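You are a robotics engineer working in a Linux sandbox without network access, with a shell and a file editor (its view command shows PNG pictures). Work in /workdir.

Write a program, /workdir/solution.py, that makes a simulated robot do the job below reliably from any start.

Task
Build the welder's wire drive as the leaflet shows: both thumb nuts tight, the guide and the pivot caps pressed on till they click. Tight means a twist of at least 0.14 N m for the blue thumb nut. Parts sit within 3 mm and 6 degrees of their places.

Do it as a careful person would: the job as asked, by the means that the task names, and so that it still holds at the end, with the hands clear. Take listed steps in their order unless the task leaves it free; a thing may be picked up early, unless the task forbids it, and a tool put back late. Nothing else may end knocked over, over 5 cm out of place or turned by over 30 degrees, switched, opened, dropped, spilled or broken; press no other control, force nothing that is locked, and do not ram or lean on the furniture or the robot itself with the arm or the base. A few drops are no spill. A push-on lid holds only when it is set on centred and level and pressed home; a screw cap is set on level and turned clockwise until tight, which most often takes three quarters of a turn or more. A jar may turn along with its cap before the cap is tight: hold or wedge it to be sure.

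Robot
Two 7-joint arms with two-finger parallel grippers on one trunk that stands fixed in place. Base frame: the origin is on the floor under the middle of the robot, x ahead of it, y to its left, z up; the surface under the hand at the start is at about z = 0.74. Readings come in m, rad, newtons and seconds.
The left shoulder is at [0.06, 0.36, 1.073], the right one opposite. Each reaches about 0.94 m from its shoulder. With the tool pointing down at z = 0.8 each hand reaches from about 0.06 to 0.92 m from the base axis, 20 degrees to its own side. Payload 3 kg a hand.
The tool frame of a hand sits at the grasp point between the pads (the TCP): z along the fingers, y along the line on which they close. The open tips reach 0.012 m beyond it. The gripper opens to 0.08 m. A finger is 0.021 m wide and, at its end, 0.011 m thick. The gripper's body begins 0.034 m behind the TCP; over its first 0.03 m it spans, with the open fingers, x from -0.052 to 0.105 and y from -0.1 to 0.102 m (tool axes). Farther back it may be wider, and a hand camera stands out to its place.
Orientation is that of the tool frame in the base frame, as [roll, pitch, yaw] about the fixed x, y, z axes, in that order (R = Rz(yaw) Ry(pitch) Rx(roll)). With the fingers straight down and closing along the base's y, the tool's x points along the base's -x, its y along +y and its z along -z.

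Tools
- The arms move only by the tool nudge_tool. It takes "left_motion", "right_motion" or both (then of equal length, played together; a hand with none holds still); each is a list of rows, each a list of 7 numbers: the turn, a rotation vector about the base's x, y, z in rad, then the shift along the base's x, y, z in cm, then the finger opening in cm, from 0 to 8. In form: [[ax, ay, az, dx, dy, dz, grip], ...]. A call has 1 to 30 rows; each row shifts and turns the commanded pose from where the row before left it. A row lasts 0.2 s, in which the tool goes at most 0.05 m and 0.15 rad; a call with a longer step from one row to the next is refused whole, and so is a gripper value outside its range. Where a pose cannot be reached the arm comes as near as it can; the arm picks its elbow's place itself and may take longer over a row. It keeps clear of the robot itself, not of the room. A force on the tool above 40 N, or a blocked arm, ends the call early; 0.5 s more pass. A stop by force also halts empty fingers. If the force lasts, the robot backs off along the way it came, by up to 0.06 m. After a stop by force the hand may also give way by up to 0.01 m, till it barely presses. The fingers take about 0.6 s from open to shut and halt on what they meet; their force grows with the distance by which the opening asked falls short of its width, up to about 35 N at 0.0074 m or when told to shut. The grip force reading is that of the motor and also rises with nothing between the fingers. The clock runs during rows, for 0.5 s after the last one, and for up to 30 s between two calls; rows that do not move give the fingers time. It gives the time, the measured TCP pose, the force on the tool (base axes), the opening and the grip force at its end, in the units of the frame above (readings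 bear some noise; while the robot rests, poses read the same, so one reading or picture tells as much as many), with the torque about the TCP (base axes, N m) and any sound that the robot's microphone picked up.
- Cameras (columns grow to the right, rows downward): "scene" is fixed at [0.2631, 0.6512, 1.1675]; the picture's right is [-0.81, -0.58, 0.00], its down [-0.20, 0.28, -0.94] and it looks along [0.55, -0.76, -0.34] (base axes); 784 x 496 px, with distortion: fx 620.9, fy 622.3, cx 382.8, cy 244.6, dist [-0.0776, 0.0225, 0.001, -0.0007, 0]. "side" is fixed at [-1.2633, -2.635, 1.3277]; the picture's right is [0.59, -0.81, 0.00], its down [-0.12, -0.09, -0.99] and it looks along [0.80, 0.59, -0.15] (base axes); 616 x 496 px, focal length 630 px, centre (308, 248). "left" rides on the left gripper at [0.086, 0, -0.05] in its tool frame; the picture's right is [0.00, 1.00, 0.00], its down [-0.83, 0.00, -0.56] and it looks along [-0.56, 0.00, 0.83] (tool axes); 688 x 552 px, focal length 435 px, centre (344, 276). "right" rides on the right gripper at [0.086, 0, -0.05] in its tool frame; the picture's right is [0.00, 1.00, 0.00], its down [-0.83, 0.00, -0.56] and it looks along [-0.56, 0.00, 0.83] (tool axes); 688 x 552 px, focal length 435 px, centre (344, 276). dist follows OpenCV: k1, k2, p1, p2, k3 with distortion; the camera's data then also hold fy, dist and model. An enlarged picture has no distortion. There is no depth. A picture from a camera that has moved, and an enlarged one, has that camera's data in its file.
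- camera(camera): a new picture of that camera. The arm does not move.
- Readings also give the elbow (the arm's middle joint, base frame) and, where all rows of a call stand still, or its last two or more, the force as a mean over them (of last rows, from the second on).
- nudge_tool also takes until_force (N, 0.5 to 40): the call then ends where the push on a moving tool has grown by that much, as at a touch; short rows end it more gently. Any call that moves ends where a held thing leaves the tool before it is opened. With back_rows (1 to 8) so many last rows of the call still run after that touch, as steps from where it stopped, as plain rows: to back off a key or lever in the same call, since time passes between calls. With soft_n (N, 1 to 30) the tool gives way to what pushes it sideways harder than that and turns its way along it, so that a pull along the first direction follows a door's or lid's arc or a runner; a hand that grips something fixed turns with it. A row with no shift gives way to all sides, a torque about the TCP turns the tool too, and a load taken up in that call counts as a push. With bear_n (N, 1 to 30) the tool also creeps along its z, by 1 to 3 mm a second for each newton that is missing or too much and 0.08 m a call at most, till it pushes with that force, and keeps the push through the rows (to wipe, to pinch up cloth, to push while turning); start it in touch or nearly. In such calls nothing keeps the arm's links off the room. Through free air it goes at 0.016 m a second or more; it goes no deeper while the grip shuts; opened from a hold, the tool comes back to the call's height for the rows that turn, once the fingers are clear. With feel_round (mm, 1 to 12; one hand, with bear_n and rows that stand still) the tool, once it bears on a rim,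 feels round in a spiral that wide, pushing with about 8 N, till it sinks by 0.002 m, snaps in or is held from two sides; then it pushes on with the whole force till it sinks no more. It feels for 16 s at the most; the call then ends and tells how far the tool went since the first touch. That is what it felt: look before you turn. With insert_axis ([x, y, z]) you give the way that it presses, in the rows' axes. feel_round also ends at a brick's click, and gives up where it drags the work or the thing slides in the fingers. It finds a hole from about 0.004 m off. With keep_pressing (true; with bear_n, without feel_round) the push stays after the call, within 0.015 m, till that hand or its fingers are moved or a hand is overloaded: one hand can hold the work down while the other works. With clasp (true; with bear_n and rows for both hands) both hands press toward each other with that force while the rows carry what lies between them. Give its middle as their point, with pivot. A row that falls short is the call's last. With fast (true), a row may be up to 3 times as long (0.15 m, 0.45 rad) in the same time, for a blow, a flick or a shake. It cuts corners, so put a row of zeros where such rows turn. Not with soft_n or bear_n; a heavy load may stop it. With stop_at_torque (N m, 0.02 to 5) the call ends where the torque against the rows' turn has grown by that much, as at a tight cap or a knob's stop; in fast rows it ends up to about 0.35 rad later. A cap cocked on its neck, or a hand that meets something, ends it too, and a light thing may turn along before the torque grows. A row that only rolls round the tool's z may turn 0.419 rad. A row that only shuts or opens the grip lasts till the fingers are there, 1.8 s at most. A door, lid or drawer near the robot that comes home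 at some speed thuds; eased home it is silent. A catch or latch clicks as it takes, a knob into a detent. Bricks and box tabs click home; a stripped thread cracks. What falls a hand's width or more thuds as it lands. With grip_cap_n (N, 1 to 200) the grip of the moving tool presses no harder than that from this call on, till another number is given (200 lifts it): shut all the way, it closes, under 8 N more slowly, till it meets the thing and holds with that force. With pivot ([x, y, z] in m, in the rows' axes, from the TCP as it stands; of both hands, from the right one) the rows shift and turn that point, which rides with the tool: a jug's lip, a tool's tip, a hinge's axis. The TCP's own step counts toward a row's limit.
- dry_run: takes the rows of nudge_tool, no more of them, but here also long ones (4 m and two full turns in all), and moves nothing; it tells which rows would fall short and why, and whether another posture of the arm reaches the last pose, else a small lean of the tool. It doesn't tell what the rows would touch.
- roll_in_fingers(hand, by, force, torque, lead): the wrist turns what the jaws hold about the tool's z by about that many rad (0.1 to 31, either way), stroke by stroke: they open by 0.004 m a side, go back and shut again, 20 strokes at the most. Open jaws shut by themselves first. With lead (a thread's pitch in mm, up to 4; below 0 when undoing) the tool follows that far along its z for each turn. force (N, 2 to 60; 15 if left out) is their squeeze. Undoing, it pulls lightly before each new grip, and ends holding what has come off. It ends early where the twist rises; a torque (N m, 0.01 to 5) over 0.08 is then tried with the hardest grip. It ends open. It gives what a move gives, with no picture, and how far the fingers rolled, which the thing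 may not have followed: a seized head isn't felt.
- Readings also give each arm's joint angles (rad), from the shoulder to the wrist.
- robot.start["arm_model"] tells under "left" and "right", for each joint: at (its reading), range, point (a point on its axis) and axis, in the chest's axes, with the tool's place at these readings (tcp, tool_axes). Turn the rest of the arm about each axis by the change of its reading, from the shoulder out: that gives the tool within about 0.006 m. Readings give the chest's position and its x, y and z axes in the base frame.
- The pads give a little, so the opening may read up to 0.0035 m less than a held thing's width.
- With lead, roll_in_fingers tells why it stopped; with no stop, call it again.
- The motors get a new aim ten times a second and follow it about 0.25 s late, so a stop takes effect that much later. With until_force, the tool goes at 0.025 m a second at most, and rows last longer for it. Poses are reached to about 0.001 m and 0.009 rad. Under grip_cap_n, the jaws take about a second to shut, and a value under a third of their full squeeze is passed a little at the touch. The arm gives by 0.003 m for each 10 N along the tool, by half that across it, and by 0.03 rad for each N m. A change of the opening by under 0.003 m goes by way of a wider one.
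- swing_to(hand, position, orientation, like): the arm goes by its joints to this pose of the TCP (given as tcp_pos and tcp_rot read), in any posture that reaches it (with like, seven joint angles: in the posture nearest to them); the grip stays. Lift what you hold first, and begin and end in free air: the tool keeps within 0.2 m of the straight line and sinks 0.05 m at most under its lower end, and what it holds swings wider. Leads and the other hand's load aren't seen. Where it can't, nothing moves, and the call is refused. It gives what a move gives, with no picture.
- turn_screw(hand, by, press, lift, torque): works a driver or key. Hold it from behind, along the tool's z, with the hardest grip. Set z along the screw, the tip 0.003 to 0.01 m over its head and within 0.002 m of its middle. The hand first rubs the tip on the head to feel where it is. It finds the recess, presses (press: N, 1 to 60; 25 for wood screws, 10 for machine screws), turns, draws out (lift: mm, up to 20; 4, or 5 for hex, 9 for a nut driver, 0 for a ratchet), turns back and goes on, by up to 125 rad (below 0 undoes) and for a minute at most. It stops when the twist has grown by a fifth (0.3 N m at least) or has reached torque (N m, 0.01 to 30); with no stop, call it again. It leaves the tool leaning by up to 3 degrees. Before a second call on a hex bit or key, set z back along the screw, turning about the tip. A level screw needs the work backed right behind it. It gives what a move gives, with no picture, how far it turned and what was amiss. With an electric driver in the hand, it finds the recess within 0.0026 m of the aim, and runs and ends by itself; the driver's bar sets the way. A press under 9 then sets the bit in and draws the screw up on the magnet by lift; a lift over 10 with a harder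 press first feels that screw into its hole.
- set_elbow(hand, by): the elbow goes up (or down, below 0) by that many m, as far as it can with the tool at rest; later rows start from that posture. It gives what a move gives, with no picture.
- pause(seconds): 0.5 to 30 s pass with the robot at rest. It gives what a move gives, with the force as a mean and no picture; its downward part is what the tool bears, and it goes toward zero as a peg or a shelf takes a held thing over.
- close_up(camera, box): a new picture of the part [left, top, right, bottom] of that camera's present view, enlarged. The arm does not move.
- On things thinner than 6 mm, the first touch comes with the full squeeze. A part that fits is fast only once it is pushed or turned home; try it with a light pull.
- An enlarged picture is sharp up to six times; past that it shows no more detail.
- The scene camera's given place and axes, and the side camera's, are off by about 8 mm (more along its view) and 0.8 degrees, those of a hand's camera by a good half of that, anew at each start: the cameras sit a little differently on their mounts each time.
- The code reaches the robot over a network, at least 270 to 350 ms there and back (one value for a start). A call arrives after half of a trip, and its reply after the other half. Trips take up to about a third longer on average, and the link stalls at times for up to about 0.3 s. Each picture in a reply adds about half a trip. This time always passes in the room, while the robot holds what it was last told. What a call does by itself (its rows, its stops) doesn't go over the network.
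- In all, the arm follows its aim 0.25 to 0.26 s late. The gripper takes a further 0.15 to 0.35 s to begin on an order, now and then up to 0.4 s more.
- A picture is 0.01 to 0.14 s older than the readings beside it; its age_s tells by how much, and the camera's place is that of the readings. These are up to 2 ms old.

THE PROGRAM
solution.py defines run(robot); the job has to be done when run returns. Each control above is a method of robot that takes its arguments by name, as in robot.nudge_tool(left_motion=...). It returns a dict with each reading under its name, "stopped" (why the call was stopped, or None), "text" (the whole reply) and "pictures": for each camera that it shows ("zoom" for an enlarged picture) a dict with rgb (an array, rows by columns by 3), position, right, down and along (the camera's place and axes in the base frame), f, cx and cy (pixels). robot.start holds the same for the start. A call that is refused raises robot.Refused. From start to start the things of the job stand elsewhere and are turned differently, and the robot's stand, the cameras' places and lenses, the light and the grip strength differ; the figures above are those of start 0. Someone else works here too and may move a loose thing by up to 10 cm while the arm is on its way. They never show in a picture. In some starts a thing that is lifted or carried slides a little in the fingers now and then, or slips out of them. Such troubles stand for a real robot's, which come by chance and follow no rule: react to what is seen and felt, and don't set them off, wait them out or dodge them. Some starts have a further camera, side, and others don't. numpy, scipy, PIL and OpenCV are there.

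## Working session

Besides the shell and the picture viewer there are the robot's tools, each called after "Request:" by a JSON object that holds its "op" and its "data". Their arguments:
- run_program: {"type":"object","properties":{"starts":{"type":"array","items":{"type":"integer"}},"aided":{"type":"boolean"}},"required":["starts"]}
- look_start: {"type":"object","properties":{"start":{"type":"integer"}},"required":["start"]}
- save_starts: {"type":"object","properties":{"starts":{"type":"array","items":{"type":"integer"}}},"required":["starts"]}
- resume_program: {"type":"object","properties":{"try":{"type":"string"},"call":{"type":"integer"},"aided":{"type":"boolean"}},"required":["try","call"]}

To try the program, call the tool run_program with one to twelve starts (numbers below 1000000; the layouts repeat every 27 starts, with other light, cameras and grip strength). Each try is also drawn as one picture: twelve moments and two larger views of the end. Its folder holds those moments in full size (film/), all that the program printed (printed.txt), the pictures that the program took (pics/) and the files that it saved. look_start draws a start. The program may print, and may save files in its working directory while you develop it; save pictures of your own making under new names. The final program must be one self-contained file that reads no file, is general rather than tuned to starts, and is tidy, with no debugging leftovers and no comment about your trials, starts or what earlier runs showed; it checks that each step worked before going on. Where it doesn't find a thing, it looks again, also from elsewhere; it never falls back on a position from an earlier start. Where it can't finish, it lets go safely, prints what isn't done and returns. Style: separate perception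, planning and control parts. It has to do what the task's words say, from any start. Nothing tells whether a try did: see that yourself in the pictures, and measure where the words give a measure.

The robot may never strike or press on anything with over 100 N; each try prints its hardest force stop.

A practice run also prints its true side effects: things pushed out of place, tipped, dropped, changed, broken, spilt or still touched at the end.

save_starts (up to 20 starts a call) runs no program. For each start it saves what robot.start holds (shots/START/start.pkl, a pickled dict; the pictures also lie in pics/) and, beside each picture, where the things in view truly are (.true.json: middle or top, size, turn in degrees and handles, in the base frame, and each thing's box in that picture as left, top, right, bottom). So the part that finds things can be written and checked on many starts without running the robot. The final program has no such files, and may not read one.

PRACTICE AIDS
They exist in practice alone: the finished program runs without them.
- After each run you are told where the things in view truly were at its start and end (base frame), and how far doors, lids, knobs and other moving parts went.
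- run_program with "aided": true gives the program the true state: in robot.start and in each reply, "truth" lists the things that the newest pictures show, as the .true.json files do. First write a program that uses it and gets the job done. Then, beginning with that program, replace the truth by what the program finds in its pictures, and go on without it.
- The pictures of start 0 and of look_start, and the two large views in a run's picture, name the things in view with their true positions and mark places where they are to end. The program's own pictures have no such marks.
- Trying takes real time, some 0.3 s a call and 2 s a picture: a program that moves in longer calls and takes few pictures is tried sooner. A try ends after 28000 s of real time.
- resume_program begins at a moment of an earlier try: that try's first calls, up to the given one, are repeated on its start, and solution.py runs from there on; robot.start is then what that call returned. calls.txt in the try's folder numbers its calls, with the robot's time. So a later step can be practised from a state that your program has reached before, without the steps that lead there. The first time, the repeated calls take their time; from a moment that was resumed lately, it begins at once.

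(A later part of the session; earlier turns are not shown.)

```bash
cd /workdir && cat src/b_perception.py
```

```text
# ======================================================================================
# Perception
# ======================================================================================

class View:
    """A picture of a hand camera. `mount` corrects the camera's given place (three shifts
    and three turns in its own axes). Pixel (0, 0) is the middle of the first pixel."""

    def __init__(self, picture, mount=np.zeros(6)):
        self.picture = picture
        self.rgb = picture["rgb"]
        self.f = picture["f"]
        self.centre = np.array([picture["cx"], picture["cy"]]) - 0.5
        u, _, vt = np.linalg.svd(np.column_stack([picture["right"], picture["down"], picture["along"]]))
        self.origin = np.asarray(picture["position"]) + u @ vt @ mount[:3]
        self.axes = u @ vt @ cv2.Rodrigues(mount[3:])[0]
        self.derived = {}

    def scale(self, point):
        """Pixels to the metre at this point."""
        return self.f / max((point - self.origin) @ self.axes[:, 2], 0.03)

    def project(self, points):
        q = (np.asarray(points) - self.origin) @ self.axes
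        return self.centre + self.f * q[..., :2] / np.maximum(q[..., 2:], 1e-3)

    def to_level(self, pixels, z):
        q = (np.asarray(pixels, float) - self.centre) / self.f
        rays = np.concatenate([q, np.ones_like(q[..., :1])], axis=-1) @ self.axes.T
        return self.origin + rays * (z - self.origin[2]) / np.minimum(rays[..., 2:], -1e-3)

    def inside(self, pixels, margin=0):
        height, width = self.rgb.shape[:2]
        u, v = pixels[..., 0], pixels[..., 1]
        return (u >= margin) & (u <= width - 1 - margin) & (v >= margin) & (v <= height - 1 - margin)

    def clear_of_fingers(self, points):
        return self.project(points)[..., 1] < 0.68 * len(self.rgb)

    def remembered(self, make, *settings):
        """The image that `make` derives from this picture; it is made only once."""
        if (make, settings) not in self.derived:
            self.derived[make, settings] = make(self.rgb, *settings)
        return self.derived[make, settings]

    def edges(self, point):
        """The picture's edge field, at a blur that suits things near this point."""
        return self.remembered(edge_field, max(1.0, round(2 * 0.6 * MM * self.scale(point)) / 2))


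def pick(image, pixels):
    """The values of an image at the pixels nearest to these."""
    u, v = (np.clip(np.rint(pixels[..., k]).astype(int), 0, image.shape[1 - k] - 1) for k in range(2))
    return image[v, u]


def tones(rgb, blur):
    """The picture with its dark tones spread out, blurred by so many pixels."""
    return cv2.GaussianBlur(np.sqrt(rgb.astype(np.float32) + 6), (0, 0), blur)


def edge_field(rgb, blur):
    """For each pixel a complex number: the edge's strength (under 1) at twice its normal's angle."""
    image = tones(rgb, blur)
    du, dv = (cv2.Sobel(image, cv2.CV_32F, *order) * blur / 8 for order in ((1, 0), (0, 1)))
    doubled = (du ** 2 - dv ** 2).sum(axis=2) + 2j * (du * dv).sum(axis=2)
    strength = np.sqrt(np.abs(doubled))
    return doubled / np.maximum(strength, 1e-6) / (strength + 0.3)


def colour_mask(rgb, bounds):
    """Where (red over green, blue over green, brightness) lie within the bounds."""
    red, green, blue = cv2.split(cv2.GaussianBlur(rgb, (0, 0), 0.8).astype(np.float32) + 2)
    return cv2.inRange(cv2.merge([red / green, blue / green, (red + green + blue) / 3 - 2]), *bounds) // 255


# ---- outlines and their fit to a picture ---------------------------------------------

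def ring(radius, z, x=0.0, y=0.0, span=(0, 360)):
    """Rows of (point, tangent) along a level circle, from sizes in mm."""
    count = int(np.clip(3 * radius, 20, 44) * (span[1] - span[0]) / 360)
    angle = (span[0] + (span[1] - span[0]) * (np.arange(count) + 0.5) / count) * DEG
    out = np.column_stack([np.cos(angle), np.sin(angle), 0 * angle])
    return np.stack([(radius * out + [x, y, z]) * MM, np.cross(UP, out)], axis=1)


def stroke(start, end, count=9):
    start, end = np.array(start, float), np.array(end, float)
    points = start + np.linspace(0.12, 0.88, count)[:, None] * (end - start)
    return np.stack([points * MM, np.tile((end - start) / norm(end - start), (count, 1))], axis=1)


def flanks(start, end, radius, eye, count):
    """The two sides of a cylinder as seen from the eye."""
    side = np.cross(np.subtract(end, start), eye - start)
    side *= radius / max(norm(side), 1e-6)
    return np.concatenate([stroke(start + way, end + way, count) for way in (side, -side)])


def box_rim(half_x, half_y, z):
    corners = np.array([[half_x, -half_y, z], [half_x, half_y, z], [-half_x, half_y, z], [-half_x, -half_y, z]])
    return np.concatenate([stroke(corners[k], corners[(k + 1) % 4]) for k in range(4)])


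def moved_outline(outline, axes, shift):
    return outline @ axes.T + [shift, np.zeros(3)]


def project_outline(view, outline, pos, axes):
    """Pixels and unit normals of an outline that has this place and these axes, and which are in view."""
    points = outline[:, 0] @ axes.T + np.asarray(pos)[..., None, :]
    pixels = view.project(points)
    along = view.project(points + 0.2 * MM * outline[:, 1] @ axes.T) - pixels
    normals = along[..., ::-1] * [1, -1] / np.maximum(norm(along), 1e-9)[..., None]
    return pixels, normals, view.inside(pixels, 2)


def outline_score(view, edges, outline, places, axes):
    """From 0 (no edges along the outline) toward 1, for each of the places."""
    pixels, normals, seen = project_outline(view, outline, places, axes)
    match = (pick(edges, pixels) * (normals[..., 0] - 1j * normals[..., 1]) ** 2).real
    return (match * seen).sum(axis=-1) / np.maximum(seen.sum(axis=-1), 0.4 * len(outline))


def nearest_edges(image, pixels, normals, reach):
    """For each pixel, the offset along its normal of a strong edge close by, and a weight."""
    offsets = np.linspace(-2.5 * reach, 2.5 * reach, 41)
    step = offsets[1] - offsets[0]
    where = np.moveaxis(pixels[:, None] + offsets[:, None] * normals[:, None], -1, 0)[::-1]
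    profile = np.stack([map_coordinates(image[..., k], where, order=1, mode="nearest") for k in range(3)], axis=-1)
    slope = norm(gaussian_filter1d(profile, max(0.7 / step, 0.8), axis=1, order=1, mode="nearest")) / step
    peak = (slope[:, 1:-1] >= slope[:, :-2]) & (slope[:, 1:-1] > slope[:, 2:])
    merit = np.sqrt(slope[:, 1:-1]) * np.exp(-0.5 * (offsets[1:-1] / reach) ** 2) * peak
    best = merit.argmax(axis=1) + 1
    before, at, after = (slope[np.arange(len(pixels)), best + k] for k in (-1, 0, 1))
    refined = offsets[best] + 0.5 * step * (before - after) / np.minimum(before - 2 * at + after, -1e-9)
    found = merit.max(axis=1) > 0
    return np.where(found, refined, 0), found * at / (at + 0.15)


def polish(view, outline, placement, start, spread):
    """Fits the numbers that `placement` turns into (place, axes), so that the outline lies on
    the picture's edges; they are expected within `spread` of zero."""
    x, spread = np.array(start, float), np.array(spread)
    scale = view.scale(placement(x)[0])
    tight = max(0.2 * MM * scale, 0.5)
    for reach in (1.0 * MM, 0.6 * MM, 0.4 * MM):
        pixels, normals, seen = project_outline(view, outline, *placement(x))
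        if seen.sum() < 10:
            break
        pixels, normals, used = pixels[seen], normals[seen], outline[seen, 0]
        offsets, weights = nearest_edges(view.remembered(tones, 0.8), pixels, normals, max(reach * scale, 1.0))

        def residuals(x):
            pos, axes = placement(x)
            gaps = ((view.project(pos + used @ axes.T) - pixels) * normals).sum(axis=1) - offsets
            return np.r_[weights * np.arcsinh(gaps / tight), x / spread]

        x = least_squares(residuals, x, x_scale=spread, ftol=1e-4).x
    return x


def calibrate(sightings, points_of, start):
    """Fits a camera's mount and the numbers that `points_of` turns into points, to several
    (picture, {point's index: pixel}). Gives both, and the typical residual in pixels."""
    def residuals(x):
        points = points_of(x[6:])
        errors = [View(picture, x[:6]).project(points[list(pixels)]) - np.array(list(pixels.values()))
                  for picture, pixels in sightings if pixels]
        return np.r_[np.concatenate(errors).ravel(), 0.1 * x[:3] / (6 * MM), 0.1 * x[3:6] / (0.5 * DEG)]

    fit = least_squares(residuals, np.r_[np.zeros(6), start], x_scale=MM, loss="soft_l1", f_scale=0.3, ftol=1e-6)
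    return fit.x[:6], fit.x[6:], 1.5 * np.median(np.abs(fit.fun[:-6]))


# ---- the parts -----------------------------------------------------------------------

@dataclass(frozen=True)
class Look:
    """How a kind of part shows: the least score that counts as a match, the bounds of its
    colour, points on its top that have this colour, and its edges."""
    least: float
    colour: tuple
    face: np.ndarray
    outline: np.ndarray

    def moved(self, axes, shift=np.zeros(3)):
        return replace(self, face=self.face @ axes.T + shift, outline=moved_outline(self.outline, axes, shift))


def look_of(least, colour, face, *edges):
    return Look(least, colour, np.array(face, float) * MM, np.concatenate(edges))


def cross(radius, z):
    return [(radius, 0, z), (-radius, 0, z), (0, radius, z), (0, -radius, z)]


FACING = 0.7  # the least cosine between a tilted wheel's axis and the line of sight
BLACK = ((0.7, 0.75, 0), (1.35, 1.5, 135))
RED = ((1.7, 0.5, 20), (9, 2, 255))
BRASS = ((0.95, 0.1, 40), (1.7, 0.82, 255))
PALE = ((0.8, 0.84, 70), (1.2, 1.25, 255))
BLUE = ((0.3, 1.2, 30), (1.0, 3, 255))
YELLOW = ((1.0, 0.05, 50), (1.6, 0.5, 255))
WOOD = ((1.07, 0.5, 45), (1.5, 0.85, 255))
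LOOKS = {
    GEAR: look_of(0.28, BLACK, cross(7.7, 16) + cross(15, 10), ring(19.3, 10), ring(9.8, 16), ring(5.3, 16)),
    PINION: look_of(0.38, BRASS, cross(6.6, 21), ring(13.3, 10), ring(8.9, 21), ring(4.3, 21)),
    GUIDE: look_of(0.52, PALE, cross(3.5, 28) + [(0, 0, 28)], box_rim(5.8, 7.3, 27.6)),
    ROLL: look_of(0.45, PALE, cross(12, 12), ring(17.7, 12), ring(5.6, 12)),
    NUT: look_of(0.4, BLUE, cross(9, 20) + [(0, 0, 20)], ring(12.5, 19.3)),
    ARM: look_of(0.45, RED, [(34, 0, 23), (15, 0, 23)] + cross(8.2, 24),
                 ring(9.8, 24, span=(50, 310)), ring(4.2, 24), ring(3.8, 26, 45), ring(7.4, 23, 45, span=(-90, 90)),
                 stroke((7, 7.4, 23), (47, 7.4, 23)), stroke((7, -7.4, 23), (47, -7.4, 23))),
    CAP: look_of(0.5, YELLOW, cross(5.5, 14) + [(0, 0, 14)], ring(8.8, 12.9)),
}


def upper_side(kind):
    """The look of the side that a fallen part turns up, in the part's own frame."""
    if kind in PROPPED:
        return replace(LOOKS[kind.standing], least=LOOKS[kind.standing].least + 0.05)
    if kind in ARMS_ON_SIDE:
        up = np.sign(kind.fall.axes[2, 1])
        rims = ((9.8, 0, 0), (9.8, 24, 0), (12.6, 0.3, 45), (12.8, 12, 45))
        return look_of(0.35, RED, [(38, 7 * up, 18), (20, 7 * up, 18), (0, 9 * up, 6), (0, 9 * up, 18)],
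                       *(ring(*rim, span=(90 * up - 70, 90 * up + 70)) for rim in rims),
                       stroke((8, 7.5 * up, 23), (45, 7.5 * up, 23), 16), stroke((8, 7.5 * up, 13), (33, 7.5 * up, 13)))
    if kind is GUIDE_ON_SIDE:
        half_width, level, spin = 5.8, 7.5, -90
        tube = [stroke((x, y, -level), (x, 1.4 * y, -level), 3) for x in (0, 4) for y in (-7, 7)]
        tube += [stroke((0, y, -level), (4, y, -level), 4) for y in (-10, 10)]
    else:
        half_width, level, spin, tube = 7.3, 6, 0, [ring(1.9, 4, 2)]
    face = look_of(0.43, PALE, [(x, y, 0) for x in (-9, 10) for y in (-3, 3)],
                   box_rim(13.8, half_width, 0), stroke((-3.6, -half_width, 0), (-3.6, half_width, 0), 14), *tube)
    return face.moved(rot_y(-90 * DEG), np.array([-level, 0, 14]) * MM).moved(rot_z(spin * DEG))


LOOKS |= {kind: upper_side(kind).moved(kind.fall.axes, kind.fall.foot) for kind in FALLEN}


def outline_of(kind, view, pose):
    """A part's edges in this view. An arm on its side also shows the flanks of its boss and its
    roller, and its top or its foot."""
    if kind not in ARMS_ON_SIDE:
        return LOOKS[kind].outline
    eye = (pose.local(view.origin) - kind.fall.foot) @ kind.fall.axes / MM
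    pieces = [flanks([0, 0, 0], [0, 0, 24], 10, eye, 14), flanks([45, 0, 0], [45, 0, 12], 13, eye, 7)]
    if abs(eye[2]) > 0.25 * norm(eye):
        pieces += [LOOKS[ARM].outline] if eye[2] > 0 else [ring(9.8, 0), ring(4.2, 0), ring(12.6, 0.3, 45)]
    return np.concatenate([LOOKS[kind].outline, moved_outline(np.concatenate(pieces), kind.fall.axes, kind.fall.foot)])


def search(view, kind, places, count=1, yaws=None, glints=0):
    """The best poses of a kind of part among these places of its foot, with their scores.
    So many points of its face may have another colour than its own as `glints` allows."""
    look = LOOKS[kind]
    top = np.median(look.face[:, 2]) * UP
    places = places[view.inside(view.project(places + top))]
    if not len(places):
        return []
    middle = places.mean(axis=0)
    mask, edges, scale = view.remembered(colour_mask, look.colour), view.edges(middle), view.scale(middle)
    busy = cv2.blur(np.float32(np.abs(edges) > 0.35), (int(26 * MM * scale),) * 2) > 0.01
    tinted = cv2.blur(np.float32(mask), (int(18 * MM * scale),) * 2) > 0.2
    places = places[pick(busy & tinted, view.project(places + top))]
    must_face = yaws is None and kind in PROPPED
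    if yaws is None:
        yaws = np.arange(0, max(kind.period, 1e-3), 2 * MM / norm(look.outline[:, 0, :2]).max())
    rows = []
    for yaw in yaws:
        kept, axes, outline = places, rot_z(yaw), outline_of(kind, view, Pose(middle, yaw))
        if must_face:
            kept = kept[(view.origin - kept) @ axes @ kind.fall.axes[:, 2] > FACING * norm(view.origin - kept)]
        misses = np.zeros(len(kept))
        for point in look.face @ axes.T:
            pixels = view.project(kept + point)
            misses += (pick(mask, pixels) == 0) & view.inside(pixels)
            kept, misses = kept[misses <= glints], misses[misses <= glints]
        kept = kept[outline_score(view, edges, outline[::5], kept, axes) > 0.3 * look.least]
        rows.append(np.c_[kept, np.full(len(kept), yaw), outline_score(view, edges, outline, kept, axes)])
    rows, found = np.concatenate(rows), []
    while len(rows) and len(found) < count:
        best = rows[rows[:, 4].argmax()]
        found.append((Pose(best[:3], best[3]), best[4]))
        rows = rows[norm(rows[:, :2] - best[:2]) > 17 * MM]
    return found


def refine(view, kind, pose):
    """The pose of a standing part, fitted to the picture's edges."""
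    def placement(x):
        return pose.pos + [x[0], x[1], 0], rot_z(pose.yaw + x[2] * (kind.period > 0))

    x = polish(view, outline_of(kind, view, pose), placement, np.zeros(3), [3 * MM, 3 * MM, 5 * DEG])
    return Pose(placement(x)[0], pose.yaw + x[2])


def locate(view, kind, near, radius, turn=12 * DEG, strictness=1.0):
    """The pose of a part that stands within this radius and turn of a pose, or None."""
    yaws = near.yaw + (np.arange(-turn, turn + DEG, 3 * DEG) if kind.period else np.zeros(1))
    for pose, score in search(view, kind, grid_round(near.pos, radius, 0.8 * MM), yaws=yaws, glints=1):
        note("locate", kind, score, (pose.pos - near.pos) / MM)
        if score > strictness * LOOKS[kind].least:
            return refine(view, kind, pose)
    return None


def find_parts(view, places, wanted, taken=()):
    """The parts of the wanted kinds that are at these places, clear of the parts already taken."""
    seen = [(score - LOOKS[kind].least, Part(kind, pose))
            for kind in dict.fromkeys(wanted) for pose, score in search(view, kind, places, 5)]
    parts = []
    for margin, part in sorted(seen, key=lambda pair: -pair[0]):
        room = wanted.count(part.kind) > sum(other.kind is part.kind for other in parts)
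        if margin > 0 and room and all(gap_between(part.bulk, other.bulk) > -6 * MM for other in [*parts, *taken]):
            parts.append(Part(part.kind, refine(view, part.kind, part.pose)))
    return parts


def identify(views, kinds, middle):
    """The part of one of these kinds near this point on which two of the pictures agree best, or None."""
    best, found = -np.inf, None
    for kind, view in product(kinds, views):
        for pose, score in search(view, kind, grid_round(middle, 26 * MM + norm(kind.middle), 0.8 * MM)):
            places = grid_round(pose.pos, 2.4 * MM, 0.8 * MM)
            yaws = pose.yaw + np.array([-4, -2, 0, 2, 4] if kind.period else [0]) * DEG
            for _, second_score in chain(*(search(other, kind, places, yaws=yaws, glints=1) for other in views if other is not view)):
                margin = (score + second_score) / 2 - LOOKS[kind].least
                note("identify", kind, score, second_score, pose.pos / MM, pose.yaw / DEG)
                if margin > max(best, -0.03 if kind.fall and kind not in PROPPED else 0.06):
                    best, found = margin, Part(kind, refine(view, kind, pose))
    return found


def calibrate_on_parts(pictures, parts):
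    """A camera's mount from several pictures of the same parts, and the residual in pixels."""
    mount, tops = np.zeros(6), np.array([part.pose.raised(part.kind.height).pos for part in parts])
    for radius in (16 * MM, 5 * MM):
        sightings = []
        for picture in pictures:
            view, pixels = View(picture, mount), {}
            for k, (part, top) in enumerate(zip(parts, tops)):
                pose = locate(view, part.kind, Pose(top - part.kind.height * UP, part.pose.yaw), radius, 3 * DEG)
                if pose:
                    pixels[k] = view.project(pose.raised(part.kind.height).pos)
            sightings.append((picture, pixels))
        note("sightings", [len(pixels) for _, pixels in sightings])
        if sum(len(pixels) >= 3 for _, pixels in sightings) < 3:
            return mount, np.inf
        mount, x, residual = calibrate(sightings, lambda x: np.c_[x.reshape(-1, 2), tops[:, 2]], tops[:, :2].ravel())
        tops[:, :2] = x.reshape(-1, 2)
    return mount, residual


def points_on(view, part, pixels):
    """Where the pixels' rays first meet the part; NaN for those that miss it."""
    points, bulk = np.full((len(pixels), 3), np.nan), part.bulk
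    for z in np.arange(part.pose.pos[2], bulk[:, 2].max() + 0.5 * MM, 0.5 * MM):
        at = view.to_level(pixels, z)
        hit = ((norm(at[:, None, :2] - bulk[:, :2]) < bulk[:, 3] + 0.7 * MM) & (z < bulk[:, 2] + 0.5 * MM)).any(axis=1)
        points[hit] = at[hit]
    return points


def slide_in_hand(hold, before, tool, after):
    """How far a held part has sunk and pitched between two pictures, and how well its edges
    match then (1 at best). `tool` is the hand's pose in the first picture."""
    part = Part(hold.kind, hold.part_at(tool))
    edges = before.edges(part.pose.pos)
    pixels = np.argwhere(edges[::2, ::4].real < -0.15)[:, ::-1] * [4, 2]
    points = tool.local(points_on(before, part, pixels))
    between_pads = np.abs(points[:, 1]) < hold.grip.width / 2 - 2 * MM
    points, edges = points[between_pads], pick(edges, pixels[between_pads])
    later = after.edges(after.origin + after.axes @ before.axes.T @ (part.pose.pos - before.origin))
    sinks, results = np.arange(-3, 12, 0.25) * MM, []
    for pitch in np.arange(-12, 13, 2) * DEG:
        moved = tool.place(points @ rot_y(pitch).T - sinks[:, None, None] * UP)
        seen = after.project(after.origin + (moved - before.origin) @ before.axes @ after.axes.T)
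        match = (pick(later, seen) * edges.conj()).real.sum(axis=1) / max((np.abs(edges) ** 2).sum(), 1.0)
        results.append((match.max() - 0.005 * abs(pitch) / DEG, sinks[match.argmax()], pitch))
    match, sunk, pitch = max(results)
    return sunk, pitch, match


def find_on_pin(view, seat, plate):
    """The pose of a part that is on this seat's pin, at any height; None if it doesn't show there."""
    target, look = seat.on(plate), LOOKS[seat.kind]
    across = np.cross(UP, target.pos - view.origin)
    heights = np.arange(-4 * MM, seat.pin_length + 4 * MM, 0.4 * MM)
    places = (target.pos + heights[:, None, None] * UP
              + np.linspace(-2 * MM, 2 * MM, 9)[:, None] * across / norm(across)).reshape(-1, 3)
    best, pose = 0.8 * look.least, None
    for yaw in target.yaw + (np.arange(-22, 23) * DEG if seat.kind.period else np.zeros(1)):
        face = view.project(places[:, None] + look.face @ rot_z(yaw).T)
        tinted = pick(view.remembered(colour_mask, look.colour), face).mean(axis=1) > 0.45
        scores = tinted * outline_score(view, view.edges(target.pos), look.outline, places, rot_z(yaw))
        if scores.max() > best:
            best, pose = scores.max(), Pose(np.r_[target.pos[:2], places[scores.argmax(), 2]], yaw)
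    note("seat score", best)
    return pose


def is_seated(seen, target):
    return seen.pos[2] - target.pos[2] < 3.2 * MM


# ---- the board -----------------------------------------------------------------------

def find_board(view, z):
    """The pose of the parts board's top as far as it shows, and whether all of it does."""
    wood = cv2.morphologyEx(view.remembered(colour_mask, WOOD), cv2.MORPH_OPEN, np.ones((5, 5), np.uint8))
    contours, _ = cv2.findContours(wood, cv2.RETR_EXTERNAL, cv2.CHAIN_APPROX_SIMPLE)
    for contour in sorted(contours, key=cv2.contourArea, reverse=True):
        middle, sides, angle = cv2.minAreaRect(np.float32(view.to_level(contour[:, 0], z)[:, :2]))
        if min(sides) > 0.5 * BOARD_HALF and max(sides) < 2.5 * BOARD_HALF:
            return Pose(np.r_[middle, z], angle * DEG), np.allclose(sides, 2 * BOARD_HALF, atol=18 * MM)
    return None, False


# ---- the plate -----------------------------------------------------------------------

def find_screw_heads(view, z):
    """Pixels of the dark round spots that have the size of a screw head at this height."""
    grey = cv2.GaussianBlur(view.rgb.astype(np.float32).mean(axis=2), (0, 0), 0.7)
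    reach = int(np.clip(5 * view.f * SCREW_RADIUS / (view.origin[2] - z), 15, 151)) | 1
    ground = cv2.morphologyEx(grey, cv2.MORPH_CLOSE, np.ones((reach, reach), np.uint8))
    count, labels, stats, _ = cv2.connectedComponentsWithStats(np.uint8(grey < 0.55 * ground))
    heads = []
    for k in range(1, count):
        left, top, width, height, area = stats[k]
        if area < 12 or not view.inside(np.array([[left, top], [left + width, top + height]]), 5).all():
            continue
        window, corner = np.s_[top - 5:top + height + 5, left - 5:left + width + 5], np.array([left, top]) - 5
        core, patch = np.uint8(labels[window] == k), grey[window]
        spot = view.to_level(np.argwhere(core)[:, ::-1] + corner, z)[:, :2]
        radii = 2 * np.sqrt(np.maximum(np.linalg.eigvalsh(np.cov(spot.T)), 0)) / SCREW_RADIUS
        near = cv2.dilate(core, np.ones((5, 5), np.uint8))
        rim = cv2.dilate(core, np.ones((7, 7), np.uint8)) > near
        dark, light = np.percentile(patch[core > 0], 30), np.median(patch[rim])
        if radii[0] < 0.72 or radii[1] > 1.45 or dark > 0.5 * light or np.percentile(patch[rim], 5) < 0.65 * light:
            continue
        weight = np.clip(((light - patch) / (light - dark) - 0.25) / 0.5, 0, 1) * near
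        rows, columns = np.indices(patch.shape)
        heads.append(np.array([(weight * columns).sum(), (weight * rows).sum()]) / weight.sum() + corner)
    return np.array(heads).reshape(-1, 2)


def fit_flat(local, seen):
    """The upright pose that best lays the local points on the seen ones."""
    a, b = local - local.mean(axis=0), seen - seen.mean(axis=0)
    yaw = np.arctan2((a[:, 0] * b[:, 1] - a[:, 1] * b[:, 0]).sum(), (a[:, :2] * b[:, :2]).sum())
    return Pose(seen.mean(axis=0) - rot_z(yaw) @ local.mean(axis=0), yaw)


def plate_score(view, plate, fitted):
    """How well the plate's pins and the parts on them show at this pose."""
    eye = plate.local(view.origin) / MM
    pieces = [ring(radius, top, x, y) for x, y, radius, top in np.array(PLATE_BOSSES) / MM]
    pieces += [flanks([x, y, 0.4 * top], [x, y, 0.9 * top], radius, eye, 5) for x, y, radius, top in np.array(PLATE_PINS) / MM]
    for seat in {(seat.x, seat.y): seat for seat in fitted}.values():
        pieces.append(moved_outline(LOOKS[seat.kind].outline, rot_z(seat.yaw), [seat.x, seat.y, seat.z]))
    return outline_score(view, view.edges(plate.pos), np.concatenate(pieces), plate.pos, rot_z(plate.yaw))


def plate_poses(view, z, tolerance):
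    """The poses of the plate that lay two or more of its screws on dark spots, each with {screw's index: pixel}."""
    pixels = find_screw_heads(view, z + SCREWS[0, 2])
    spots = view.to_level(pixels, z + SCREWS[0, 2])
    for i, j in combinations(range(len(spots)), 2):
        for a, b in permutations(range(len(SCREWS)), 2):
            if abs(norm(SCREWS[a] - SCREWS[b]) - norm(spots[i] - spots[j])) < tolerance:
                gaps = norm(fit_flat(SCREWS[[a, b]], spots[[i, j]]).place(SCREWS)[:, None] - spots)
                found = np.flatnonzero(gaps.min(axis=1) < 1.5 * tolerance)
                which = gaps[found].argmin(axis=1)
                yield fit_flat(SCREWS[found], spots[which]), dict(zip(found, pixels[which]))


def plate_shift(one, other):
    return norm(one.place(SCREWS) - other.place(SCREWS)).max()


def find_plate(view, z, fitted, tolerance, near=None):
    """The plate's pose and the pixels of its screws, or (None, {}). A pose close to the one
    that it is known to be `near` needs no further proof."""
    best, result = 0.15, (None, {})
    for pose, screws in plate_poses(view, z, tolerance):
        if near and plate_shift(pose, near) < 4 * tolerance:
            score = len(screws)
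        else:
            score = plate_score(view, pose, fitted) * (1 + 0.3 * (len(screws) - 2))
        if score > best:
            best, result = score, (pose, screws)
    note("plate score", best, list(map(int, result[1])))
    return result


def is_plate_at(view, plate, fitted):
    """Whether a screw, or else the pins, show where they are at this pose."""
    spots = view.to_level(find_screw_heads(view, plate.pos[2] + SCREWS[0, 2]), plate.pos[2] + SCREWS[0, 2])
    return (norm(spots[:, None] - plate.place(SCREWS)) < 2.5 * MM).any() or plate_score(view, plate, fitted) > 0.06


def calibrate_on_plate(sightings, plate):
    mount, x, residual = calibrate(sightings, lambda x: Pose(x[:3], x[3]).place(SCREWS), np.r_[plate.pos, plate.yaw])
    return mount, Pose(x[:3], x[3]), residual
```

```bash
cd /workdir && cat src/c_plan.py src/d_control.py
```

```text
# ======================================================================================
# Planning
# ======================================================================================

REACH_MARGIN = 7 * MM
LEAST_CLEARANCE, GOOD_CLEARANCE = 1.2 * MM, 5 * MM
LEANS = np.array([0, -4, 4, -8, 8, -12, 12, -16, 16, -20, 20, -24, -28, -32, -36, -40]) * DEG
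STAGING_COST = 1.6
LONGEST_PULL = 35 * MM
CARRY_MARGIN = 13 * MM
STEEPEST_LEAN, TIPPING_ROOM = -60 * DEG, 20 * MM
TIPPING_YAWS = {"left": np.array([-120, -100, -140]) * DEG, "right": np.array([120, 100, 140]) * DEG}


def bearing(side, point):
    offset = point - SHOULDER[side]
    return np.arctan2(offset[1], offset[0])


def yaw_limits(side, point):
    return bearing(side, point) + np.array(YAW_RANGE[side]) + [0.25, -0.25]


def reach_to_spare(side, pose):
    """By how much the arm is short of its full stretch in this pose."""
    along = pose.axes[:, 2]
    flange = pose.pos - WRIST_TO_TCP * along - SHOULDER[side]
    axial = flange @ along
    return ARM_LENGTH - np.hypot(axial, norm(flange - axial * along) - WRIST_OFFSET)


def within_reach(side, pose, margin):
    """The pose, drawn toward the shoulder as far as the arm needs."""
    inward = rot_z(bearing(side, pose.pos))[:, 0] * -1
    for _ in range(3):
        pose = pose.shifted(inward * max(0.0, margin - reach_to_spare(side, pose)))
    return pose


def viewpoint(side, point, distance, turn, lean):
    """A pose in which the hand's camera looks at the point; `turn` counts from the arm's bearing."""
    pose = ToolPose(np.zeros(3), np.clip(bearing(side, point) + turn, *yaw_limits(side, point)), lean)
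    return within_reach(side, pose.shifted(point - pose.axes @ (CAMERA_AT + distance * CAMERA_ALONG)), 0.02)


def park_pose(side):
    return ToolPose(SHOULDER[side] + [0.42, np.sign(SHOULDER[side][1]) * 0.05, -0.09])


def can_work(side, pose):
    """Whether the arm reaches this pose, and stays clear of the other one at rest."""
    other = park_pose("right" if side == "left" else "left").pos
    hand = np.array([pose.pos, pose.pos - WRIST_TO_TCP * pose.axes[:, 2]])
    return reach_to_spare(side, pose) > REACH_MARGIN and norm((hand - other) * LEVEL).min() > 0.24


@cache
def hand_bars(opening):
    """The fingers and the gripper's body as bars along the closing line, which is always level:
    rows of (x, y, z, half length) in the tool frame."""
    fingers = [(x, sign * (opening + thickness) / 2, z, thickness / 2) for z, thickness in FINGER_PROFILE
               for x in np.linspace(-FINGER_HALF_WIDTH, FINGER_HALF_WIDTH, 5) for sign in (-1, 1)]
    body = [(x, 0, z, half) for half, corners in BODY_PROFILES for start, end in zip(corners, corners[1:])
            for x, z in np.linspace(start, end, int(norm(np.subtract(end, start)) / (7 * MM)) + 2)]
    return np.array(fingers + body)


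def bars_beside(pose, bars, obstacles):
    """The level gap between each bar of a hand and each cylinder, and the bars' middles."""
    middles = pose.pos + bars[:, :3] @ pose.axes.T
    across, along, _ = np.abs(pose.local(middles)[:, None] - pose.local(obstacles[:, :3])).transpose(2, 0, 1)
    return np.hypot(across, np.maximum(along - bars[:, 3:], 0.0)) - obstacles[:, 3], middles


def clearance(pose, bars, obstacles):
    """The least gap between a hand and upright cylinders that it comes down on from above.
    Heights are known better than places, so a gap in height counts for more."""
    beside, middles = bars_beside(pose, bars, obstacles)
    return np.maximum(beside, 2.5 * (middles[:, 2:] - obstacles[:, 2])).min(initial=1.0)


def bars_ahead(pose, bars):
    """How far ahead of the robot each bar of a hand reaches."""
    return pose.pos[0] + bars[:, :3] @ pose.axes[0] + bars[:, 3] * abs(pose.axes[0, 1])


def grip_pose(part_pose, grip, yaw, lean):
    """The hand's pose that holds the part this way. A leaning finger has its lowest corner at
    the grip's height, near the part's middle."""
    pose = ToolPose(part_pose.place(grip.middle + (grip.tips + FINGER_HALF_WIDTH * abs(np.sin(lean))) * UP), yaw, lean)
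    return pose.shifted(rot_z(yaw)[:, 0] * 7 * MM * np.sin(lean) - TIP * pose.axes[:, 2])


def grip_options(side, bench, obstacles, part_pose, grip, lean):
    """The free and reachable poses of a hand on a part at this pose, each with a cost that grows as it
    comes near obstacles, out beyond the far edge of the work, or close to a pose that has failed."""
    low, high = yaw_limits(side, part_pose.pos)
    step, phase = (10 * DEG, 0.0) if grip.angle is None else (np.pi, part_pose.yaw + grip.angle + grip.askew)
    hand, far_edge = hand_bars(grip.opening), bench.far_edge
    near = obstacles[(norm(obstacles[:, :2] - part_pose.pos[:2]) < 0.15 + obstacles[:, 3])
                     & (obstacles[:, 2] > part_pose.pos[2] + 0.5 * MM)]
    options = []
    for yaw in phase + step * np.arange(np.ceil((low - phase) / step), np.floor((high - phase) / step) + 1):
        pose = grip_pose(part_pose, grip, yaw, lean)
        if can_work(side, pose) and (gap := clearance(pose, hand, near)) > LEAST_CLEARANCE:
            options.append((pose, max(0.0, GOOD_CLEARANCE - gap) / (2 * MM) + 3 * bench.failures_at(pose)
                            + max(0.0, bars_ahead(pose, hand).max() - far_edge) / (40 * MM)))
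    return options


@dataclass
class Transfer:
    """How a hand takes a part from one pose to another, which may be its seat. A fallen part that
    is tipped up on the way has no target pose."""
    cost: float
    part: Part
    side: str
    grip: Grip
    pick: ToolPose
    place: ToolPose
    target: Pose | None
    to_seat: bool


def plan_transfer(side, bench, part, source, target, exact, limit=np.inf):
    """The best way, cheaper than the limit, for a hand to take the part from the source pose to the
    target; or None. Only grips that don't turn the part are `exact` enough for a seat."""
    kind, obstacles, best = part.kind, bench.obstacles(but=part), None
    released = target.raised(SEATED if exact and kind is GEAR else 0.0)  # the hand just clears the tall pins
    for lean, (rank, grip) in product(LEANS, enumerate(kind.grips)):
        base = abs(lean) / (8 * DEG) * ({ROLL: 1.6, NUT: 2.5}.get(kind, 1) if exact else 1)
        base += 2 * (rank > 0) + abs(grip.askew) / (15 * DEG)
        if base > limit or (exact and grip.askew):
            continue
        picks = grip_options(side, bench, obstacles, source, grip, lean)
        places = grip_options(side, bench, obstacles, released, replace(grip, askew=0.0), lean) if picks else []
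        for (pick_pose, pick_cost), (place, place_cost) in product(picks, places):
            turn = place.yaw - pick_pose.yaw
            if not kind.period or abs(wrap(source.yaw + grip.askew + turn - target.yaw, kind.period)) < DEG:
                cost = base + pick_cost + place_cost + 0.1 * abs(turn) + style_cost(side, kind, target, place)
                if cost < limit:
                    best, limit = Transfer(cost, part, side, grip, pick_pose, place, target, exact), cost
    return best


def style_cost(side, kind, target, place):
    """An arm is best held with its roller under the camera, and a nut with the wrist wound back."""
    if kind is ARM:
        return 0.5 * (1 + np.cos(place.yaw - target.yaw))
    if kind is NUT:
        return 0.3 * (yaw_limits(side, target.pos)[1] - place.yaw)
    return 0.1 * abs(place.yaw - bearing(side, target.pos))


def free_spots(bench, part, count=8):
    """Level places with room for the part and a hand, the best for both arms first."""
    spots = bench.spots(12 * MM, 0.0)
    spots = spots[spots[:, 2] < bench.plate.pos[2] - MM]
    obstacles = bench.obstacles(but=part)
    gaps = norm(spots[:, None, :2] - obstacles[:, :2]) - obstacles[:, 3]
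    room = np.where(obstacles[:, 2] > spots[:, None, 2] + MM, gaps, 1.0).min(axis=1)
    to_edge, size = bench.to_board_edge(spots), part.kind.radius
    stretch = sum(np.maximum(0.0, norm(spots[:, :2] - shoulder[:2]) - 0.77) for shoulder in SHOULDER.values())
    merit = np.minimum(room - size, 22 * MM) + 0.3 * np.minimum(to_edge - size, 15 * MM) - 0.6 * stretch
    merit -= 6 * MM * (spots[:, 2] < bench.board.pos[2] - MM)
    merit[(room < size + 4 * MM) | (to_edge < size + 2 * MM)] = -np.inf
    chosen = []
    while len(chosen) < count and merit.max() > -np.inf:
        chosen.append(spots[merit.argmax()])
        merit[norm(spots - chosen[-1]) < 25 * MM] = -np.inf
    return chosen


def poses_at(spot, kind):
    yaws = np.arange(0, max(kind.period, 1e-3), 30 * DEG)
    return [Pose(spot - rot_z(yaw) @ kind.middle, yaw) for yaw in yaws]


def tipping_picks(bench, kind, source, obstacles):
    """The ways to take a fallen part, as (side, grip, pose, cost). A hand that has to turn it
    comes with its camera toward the part's top."""
    turn_up = kind.fall.turn_up
    leans = np.array([20, 10, 0] if turn_up else [20, 10, 0, -10, -20, -30]) * DEG
    for side, (rank, grip), lean in product(SHOULDER, enumerate(kind.grips), leans):
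        for pose, cost in grip_options(side, bench, obstacles, source, grip, lean):
            if not turn_up or (np.cos(pose.yaw - source.yaw) < -0.5 and lean - turn_up >= STEEPEST_LEAN):
                yield side, grip, pose, cost + rank + abs(lean) / (16 * DEG) + max(0.0, LEANS.min() - lean + turn_up) / (8 * DEG)


def plan_tipping(bench, part, source, limit):
    """The best way, cheaper than the limit, to tip a fallen part up: a hand takes it from the source
    pose and leans over backward at a free spot."""
    kind, obstacles = part.kind, bench.obstacles(but=part)
    picks = sorted(tipping_picks(bench, kind, source, obstacles), key=lambda way: way[3])
    balls, best = placed_bulk(kind.bulk, source), None
    for (side, grip, pick_pose, pick_cost), (rank, spot) in product(picks, enumerate(free_spots(bench, part) if picks else ())):
        held, hand = (balls[:, :3] - balls[:, 3:] * UP - pick_pose.pos) @ pick_pose.axes, hand_bars(grip.opening)
        for turn in TIPPING_YAWS[side] if pick_cost + 0.1 * rank < limit else ():
            place = ToolPose(spot, bearing(side, spot) + turn, pick_pose.lean - kind.fall.turn_up)
            centres = held @ place.axes.T
            place = place.shifted(-np.r_[centres[:, :2].mean(axis=0), (centres[:, 2] - balls[:, 3]).min()])
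            poses = (place, replace(place.raised(TIPPING_ROOM), lean=pick_pose.lean))
            gap = min(clearance(pose, hand, np.r_[obstacles, [[*spot[:2], bench.table_z, 1.0]]]) for pose in poses)
            cost = pick_cost + 0.1 * rank + max(0.0, 2 * GOOD_CLEARANCE - gap) / (4 * MM) + 0.1 * abs(place.yaw - pick_pose.yaw)
            if cost < limit and gap > GOOD_CLEARANCE and all(can_work(side, pose) for pose in poses):
                best, limit = Transfer(cost, part, side, grip, pick_pose, place, None, False), cost
    return best


def plan_next_move(builder, bench, seat, parts):
    """The next transfer that brings one of the parts toward this seat: the builder's own to the seat,
    one that tips a fallen part up, or one to a spot that suits these better. None if there is no way."""
    def plan_onward(part, source, limit):
        if part.kind.fall:
            return plan_tipping(bench, part, source, limit)
        return plan_transfer(builder, bench, part, source, seat.on(bench.plate), True, limit)

    best, least = None, np.inf
    for part in parts:
        best = plan_onward(part, part.pose, least) or best
        least = best.cost if best else least
    for part in parts if least > STAGING_COST else ():
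        for rank, spot in enumerate(free_spots(bench, part)):
            for pose in poses_at(spot, part.kind) if rank < 3 or best is None else ():
                cost = STAGING_COST + 0.2 * rank
                onward = plan_onward(part, pose, least - cost)
                for side in SHOULDER if onward else ():
                    staging = plan_transfer(side, bench, part, part.pose, pose, False, (least - cost - onward.cost) / 0.4)
                    if staging:
                        best, least = staging, cost + onward.cost + 0.4 * staging.cost
    return best


def plan_route(bench, kind, start, goal):
    """Where a carried part had best turn its way, so that it passes over few things and edges."""
    things = np.concatenate([placed_bulk(PLATE_BULK, bench.plate), *(part.bulk for part in bench.loose)])

    def risk(one, other):
        points = np.linspace(one, other, 24)
        gaps = (norm(points[:, None, :2] - things[:, :2]) - things[:, 3]).min(axis=1)
        over = np.clip(1 - (np.stack([gaps, bench.to_board_edge(points)]) - kind.radius) / (15 * MM), 0, 1)
        return norm((other - one)[:2]) * (1 + [4, 2] @ over).mean()

    return min([(start + goal) / 2, *bench.spots(25 * MM, 30 * MM)], key=lambda via: risk(start, via) + risk(via, goal))


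def passing_height(bench, hold, pose):
    """The least height at which a hand and its part pass over what stands near this pose.
    Behind the work, where the leaflet stands, they keep higher."""
    part, hand, obstacles = hold.part_at(pose), hand_bars(hold.grip.width), bench.obstacles()
    bulk = placed_bulk(hold.kind.bulk, part)
    beside, middles = bars_beside(pose, hand, obstacles)
    gaps = np.r_[beside, norm(bulk[:, None, :2] - obstacles[:, :2]) - bulk[:, 3:] - obstacles[:, 3]]
    ahead = np.r_[bars_ahead(pose, hand), bulk[:, 0]]
    floor = np.maximum(bench.board.pos[2], bench.table_z + 1.5 * np.minimum(ahead - bench.far_edge, 0.1))
    tops = np.maximum(((gaps < CARRY_MARGIN) * obstacles[:, 2]).max(axis=1), floor)
    return pose.pos[2] + (tops - np.r_[middles[:, 2], np.full(len(bulk), part.pos[2])]).max() + CARRY_MARGIN


def plan_carry(side, bench, hold, start, goal):
    """A hand's poses from over one pose to over another. They keep the part low, so that its fall is
    short if it slips."""
    ends = [hold.part_at(pose).place(hold.kind.middle) for pose in (start, goal)]
    via = plan_route(bench, hold.kind, *ends)
    lengths = np.cumsum([0, norm((via - ends[0])[:2]), norm((ends[1] - via)[:2])]) + [0, MM, 2 * MM]
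    count = int(np.ceil(max(lengths[-1] / (20 * MM), abs(goal.yaw - start.yaw) / TURN_STEP)))
    poses = []
    for share in np.linspace(0, 1, 2 * count + 1):
        pose = start.blend(goal, share)
        middle = [np.interp(share * lengths[-1], lengths, values) for values in zip(ends[0], via, ends[1])]
        poses.append(within_reach(side, pose.shifted((middle - hold.part_at(pose).place(hold.kind.middle)) * LEVEL), 2 * MM))
    heights = maximum_filter1d([passing_height(bench, hold, pose) for pose in poses], 5)
    return [pose.raised(height - pose.pos[2]) for pose, height in zip(poses[::2], heights[::2])]


def plan_pull(side, bench):
    """The hand's pose on a shaft, and the shift that brings all seats within the reach of an
    upright hand; None if they are already, or if the plate can't be drawn nearer."""
    plate = bench.plate
    lack = max(REACH_MARGIN - reach_to_spare(side, grip_pose(seat.on(plate), seat.kind.grips[0], 0, 0)) for seat in SEATS)
    shift = -min(lack + 8 * MM, LONGEST_PULL) * rot_z(bearing(side, plate.pos))[:, 0]
    others = np.concatenate([placed_bulk(BOARD_BULK, bench.board), *(part.bulk for part in bench.loose)])
    if lack < 0 or gap_between(placed_bulk(PLATE_BULK, Pose(plate.pos + shift, plate.yaw)), others) < 10 * MM:
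        return None
    options = [(cost + abs(lean) / (8 * DEG) + abs(np.cos(pose.yaw - bearing(side, plate.pos))), pose)
               for seat, lean in product(SEATS[:2], LEANS[:7])
               for pose, cost in grip_options(side, bench, bench.obstacles(), seat.on(plate), SHAFT_GRIP, lean)]
    return (min(options, key=lambda option: option[0])[1], shift) if options else None


def turning_range(side, axis, grip, lean, obstacles):
    """The widest span of yaws (high, low) through which a hand can turn a part on this axis."""
    hand, spans = hand_bars(grip.opening), [[]]
    for yaw in np.arange(*yaw_limits(side, axis.pos)[::-1], -5 * DEG):
        pose = grip_pose(axis, grip, yaw, lean)
        if can_work(side, pose) and clearance(pose, hand, obstacles) > LEAST_CLEARANCE:
            spans[-1].append(yaw)
        else:
            spans.append([])
    span = max(spans, key=len) or [0.0]
    return span[0], span[-1]


# ======================================================================================
# Control
# ======================================================================================

STILL = [(np.zeros(3), np.zeros(3))]


class Setback(Exception):
    """A step went wrong in a way that a new look and a new try may mend."""


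class Hand:
    """One arm with its gripper and camera."""

    def __init__(self, robot, side):
        self.robot, self.side = robot, side
        self.mount, self.bias = np.zeros(6), np.zeros(3)
        self.reply, self.clicked = robot.start, False
        self.hold = self.last_seen = self.popped_at = None
        self.opening_asked = FULL_OPEN
        self.aim_pos, self.aim_axes = self.pos, self.axes

    # ---- readings

    def reading(self, name):
        return self.reply[f"{self.side}_{name}"]

    @property
    def pos(self):
        return self.reading("tcp_pos") + self.bias

    @property
    def axes(self):
        return Rotation.from_euler("xyz", self.reading("tcp_rot")).as_matrix()

    @property
    def opening(self):
        return self.reading("opening")

    @property
    def pose(self):
        axes, middle = self.axes, yaw_limits(self.side, self.pos).mean()
        return ToolPose(self.pos, middle + wrap(np.arctan2(-axes[0, 1], axes[1, 1]) - middle), np.arcsin(-axes[2, 0]))

    def holds(self, grip):
        return -4.5 * MM < self.opening - grip.width < 2 * MM

    # ---- moves

    def play(self, rows, **options):
        """Runs rows of (turn, shift), keeps track of the arm's aim, and gives the reason of a stop."""
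        motion = [[*map(float, turn), *map(float, 100 * shift), float(100 * self.opening_asked)] for turn, shift in rows]
        try:
            self.reply = self.robot.nudge_tool(**{f"{self.side}_motion": motion}, **options)
        except self.robot.Refused as refusal:
            raise Setback(f"a move of the {self.side} hand was refused: {refusal}") from refusal
        heard = " ".join(line for line in self.reply["text"].splitlines() if line.startswith("heard"))
        for sound in re.findall("snap|click|pop", heard):
            self.clicked = sound != "pop"
            if sound == "pop" and not (self.hold and self.hold.kind in SNAPPING):
                self.popped_at = self.pos
        for turn, shift in rows:
            self.aim_pos = self.aim_pos + shift
            self.aim_axes = Rotation.from_rotvec(turn).as_matrix() @ self.aim_axes
        lag = Rotation.from_matrix(self.axes @ self.aim_axes.T).as_rotvec()
        note("play", self, options, (self.pos - self.aim_pos) / MM)
        yielded = self.reply["stopped"] or {"bear_n", "soft_n"} & set(options) or norm(self.pos - self.aim_pos) > 8 * MM
        self.aim_pos = self.aim_pos + (1.0 if yielded else 0.3) * (self.pos - self.aim_pos)
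        self.aim_axes = Rotation.from_rotvec((1.0 if yielded else 0.5) * lag).as_matrix() @ self.aim_axes
        return self.reply["stopped"]

    def run_rows(self, rows, **options):
        for first in range(0, len(rows), 30):
            if self.play(rows[first:first + 30], **options):
                return self.reply["stopped"]
        return None

    def rows_through(self, legs):
        """Rows through the legs of a path, each a (pose, longest step)."""
        rows, start = [], replace(self.pose, pos=self.aim_pos)
        pos, axes = self.aim_pos, self.aim_axes
        for goal, step in legs:
            turn = np.hypot(goal.yaw - start.yaw, goal.lean - start.lean)
            count = int(max(np.ceil(norm(goal.pos - start.pos) / step), np.ceil(turn / TURN_STEP - 1e-6)))
            for k in range(1, count + 1):
                pose = within_reach(self.side, start.blend(goal, k / count), 2 * MM)
                rows.append((Rotation.from_matrix(pose.axes @ axes.T).as_rotvec(), pose.pos - pos))
                pos, axes = pose.pos, pose.axes
            start = goal
        return rows

    def follow(self, legs, settle=0, **options):
        """Goes along a path; gives the reason if it was stopped on the way."""
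        return self.run_rows(self.rows_through(legs) + STILL * settle, **options)

    def go_along(self, legs):
        """Goes through free air and comes to rest."""
        stop = self.follow(legs, settle=2)
        if stop:
            raise Setback(f"the {self.side} hand was stopped on its way: {stop}")

    def travel(self, goal, height, opening=None):
        """Rises to the height, goes across and comes down to the goal."""
        legs = [(goal.at_least(height), 38 * MM)] + [(goal, 38 * MM)] * int(goal.pos[2] < height)
        if self.pose.lean < LEANS.min() - DEG:
            legs.insert(0, (replace(self.pose.at_least(height), lean=0.0), 20 * MM))
        if self.pos[2] < height - 8 * MM:
            legs.insert(0, (self.pose.at_least(height), 20 * MM))
        if opening is not None:
            self.opening_asked = opening
        self.go_along(legs)

    def lower(self, goal, force, slow):
        """Comes straight down on the goal, the last stretch slowly; tells whether it met something."""
        line = goal.at_least(self.aim_pos[2] - 2 * MM)
        return bool(self.follow([(line, 5 * MM), (goal.raised(min(slow, line.pos[2] - goal.pos[2])), 5 * MM),
                                 (goal, 1.6 * MM)], until_force=force))

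    def work_down(self, goal, swing, force):
        """Presses on toward the goal, while it turns to and fro by this angle."""
        heights = np.arange(self.aim_pos[2] - goal.pos[2], 0, -1.6 * MM)[1:]
        legs = [(replace(goal.raised(height), yaw=goal.yaw + swing * (-1) ** k), 2 * MM) for k, height in enumerate(heights)]
        self.follow([*legs, (goal, 2 * MM)], until_force=force)

    def lift(self, height, force):
        """Goes straight up, gently; tells whether something held it back."""
        return bool(self.follow([(replace(self.pose, pos=self.aim_pos + height * UP), 4 * MM)], until_force=force))

    def twist(self, angle, lead, settle=0, **options):
        """Turns about the vertical and rises by the lead for each turn; gives the reason of a stop."""
        upright = abs(self.pose.lean) < 2 * DEG
        count = int(np.ceil(abs(angle) / (ROLL_STEP if upright else TURN_STEP)))
        rows = [(angle / count * (-self.axes[:, 2] if upright else UP), angle / count * lead / (2 * np.pi) * UP)]
        return self.run_rows(rows * count + STILL * settle, **options)

    def set_opening(self, opening, **options):
        self.opening_asked = opening
        self.play(STILL, **options)

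    # ---- pictures

    def developed(self, picture):
        """A picture's own place tells the hand's more truly than the readings do."""
        change = picture["position"] - self.axes @ CAMERA_AT - self.pos
        self.bias, self.aim_pos = self.bias + change, self.aim_pos + change
        return View(picture, self.mount)

    def look(self):
        return self.developed(self.robot.camera(camera=self.side)["pictures"][self.side])

    def zoom(self, point, radius):
        """An enlarged picture of a ball round this point."""
        whole = self.robot.start["pictures"][self.side]
        size = np.array(whole["rgb"].shape[1::-1])
        camera = np.column_stack([[0, 1, 0], np.cross(CAMERA_ALONG, [0, 1, 0]), CAMERA_ALONG])
        q = (self.axes.T @ (point - self.pos) - CAMERA_AT) @ camera - self.mount[:3]
        middle = np.array([whole["cx"], whole["cy"]]) + whole["f"] * q[:2] / q[2]
        part = size * np.clip(2 * whole["f"] * radius * norm(q) / q[2] ** 2 / size[1], 1 / 6, 0.95)
        corner = np.clip(middle - part / 2, 0, size - part)
        box = [int(round(v)) for v in (*corner, *(corner + part))]
        return self.developed(self.robot.close_up(camera=self.side, box=box)["pictures"]["zoom"])

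    def zoom_on(self, kind, pose, margin):
        return self.zoom(pose.place(kind.middle + 0.8 * kind.height * UP), kind.radius + margin)
```

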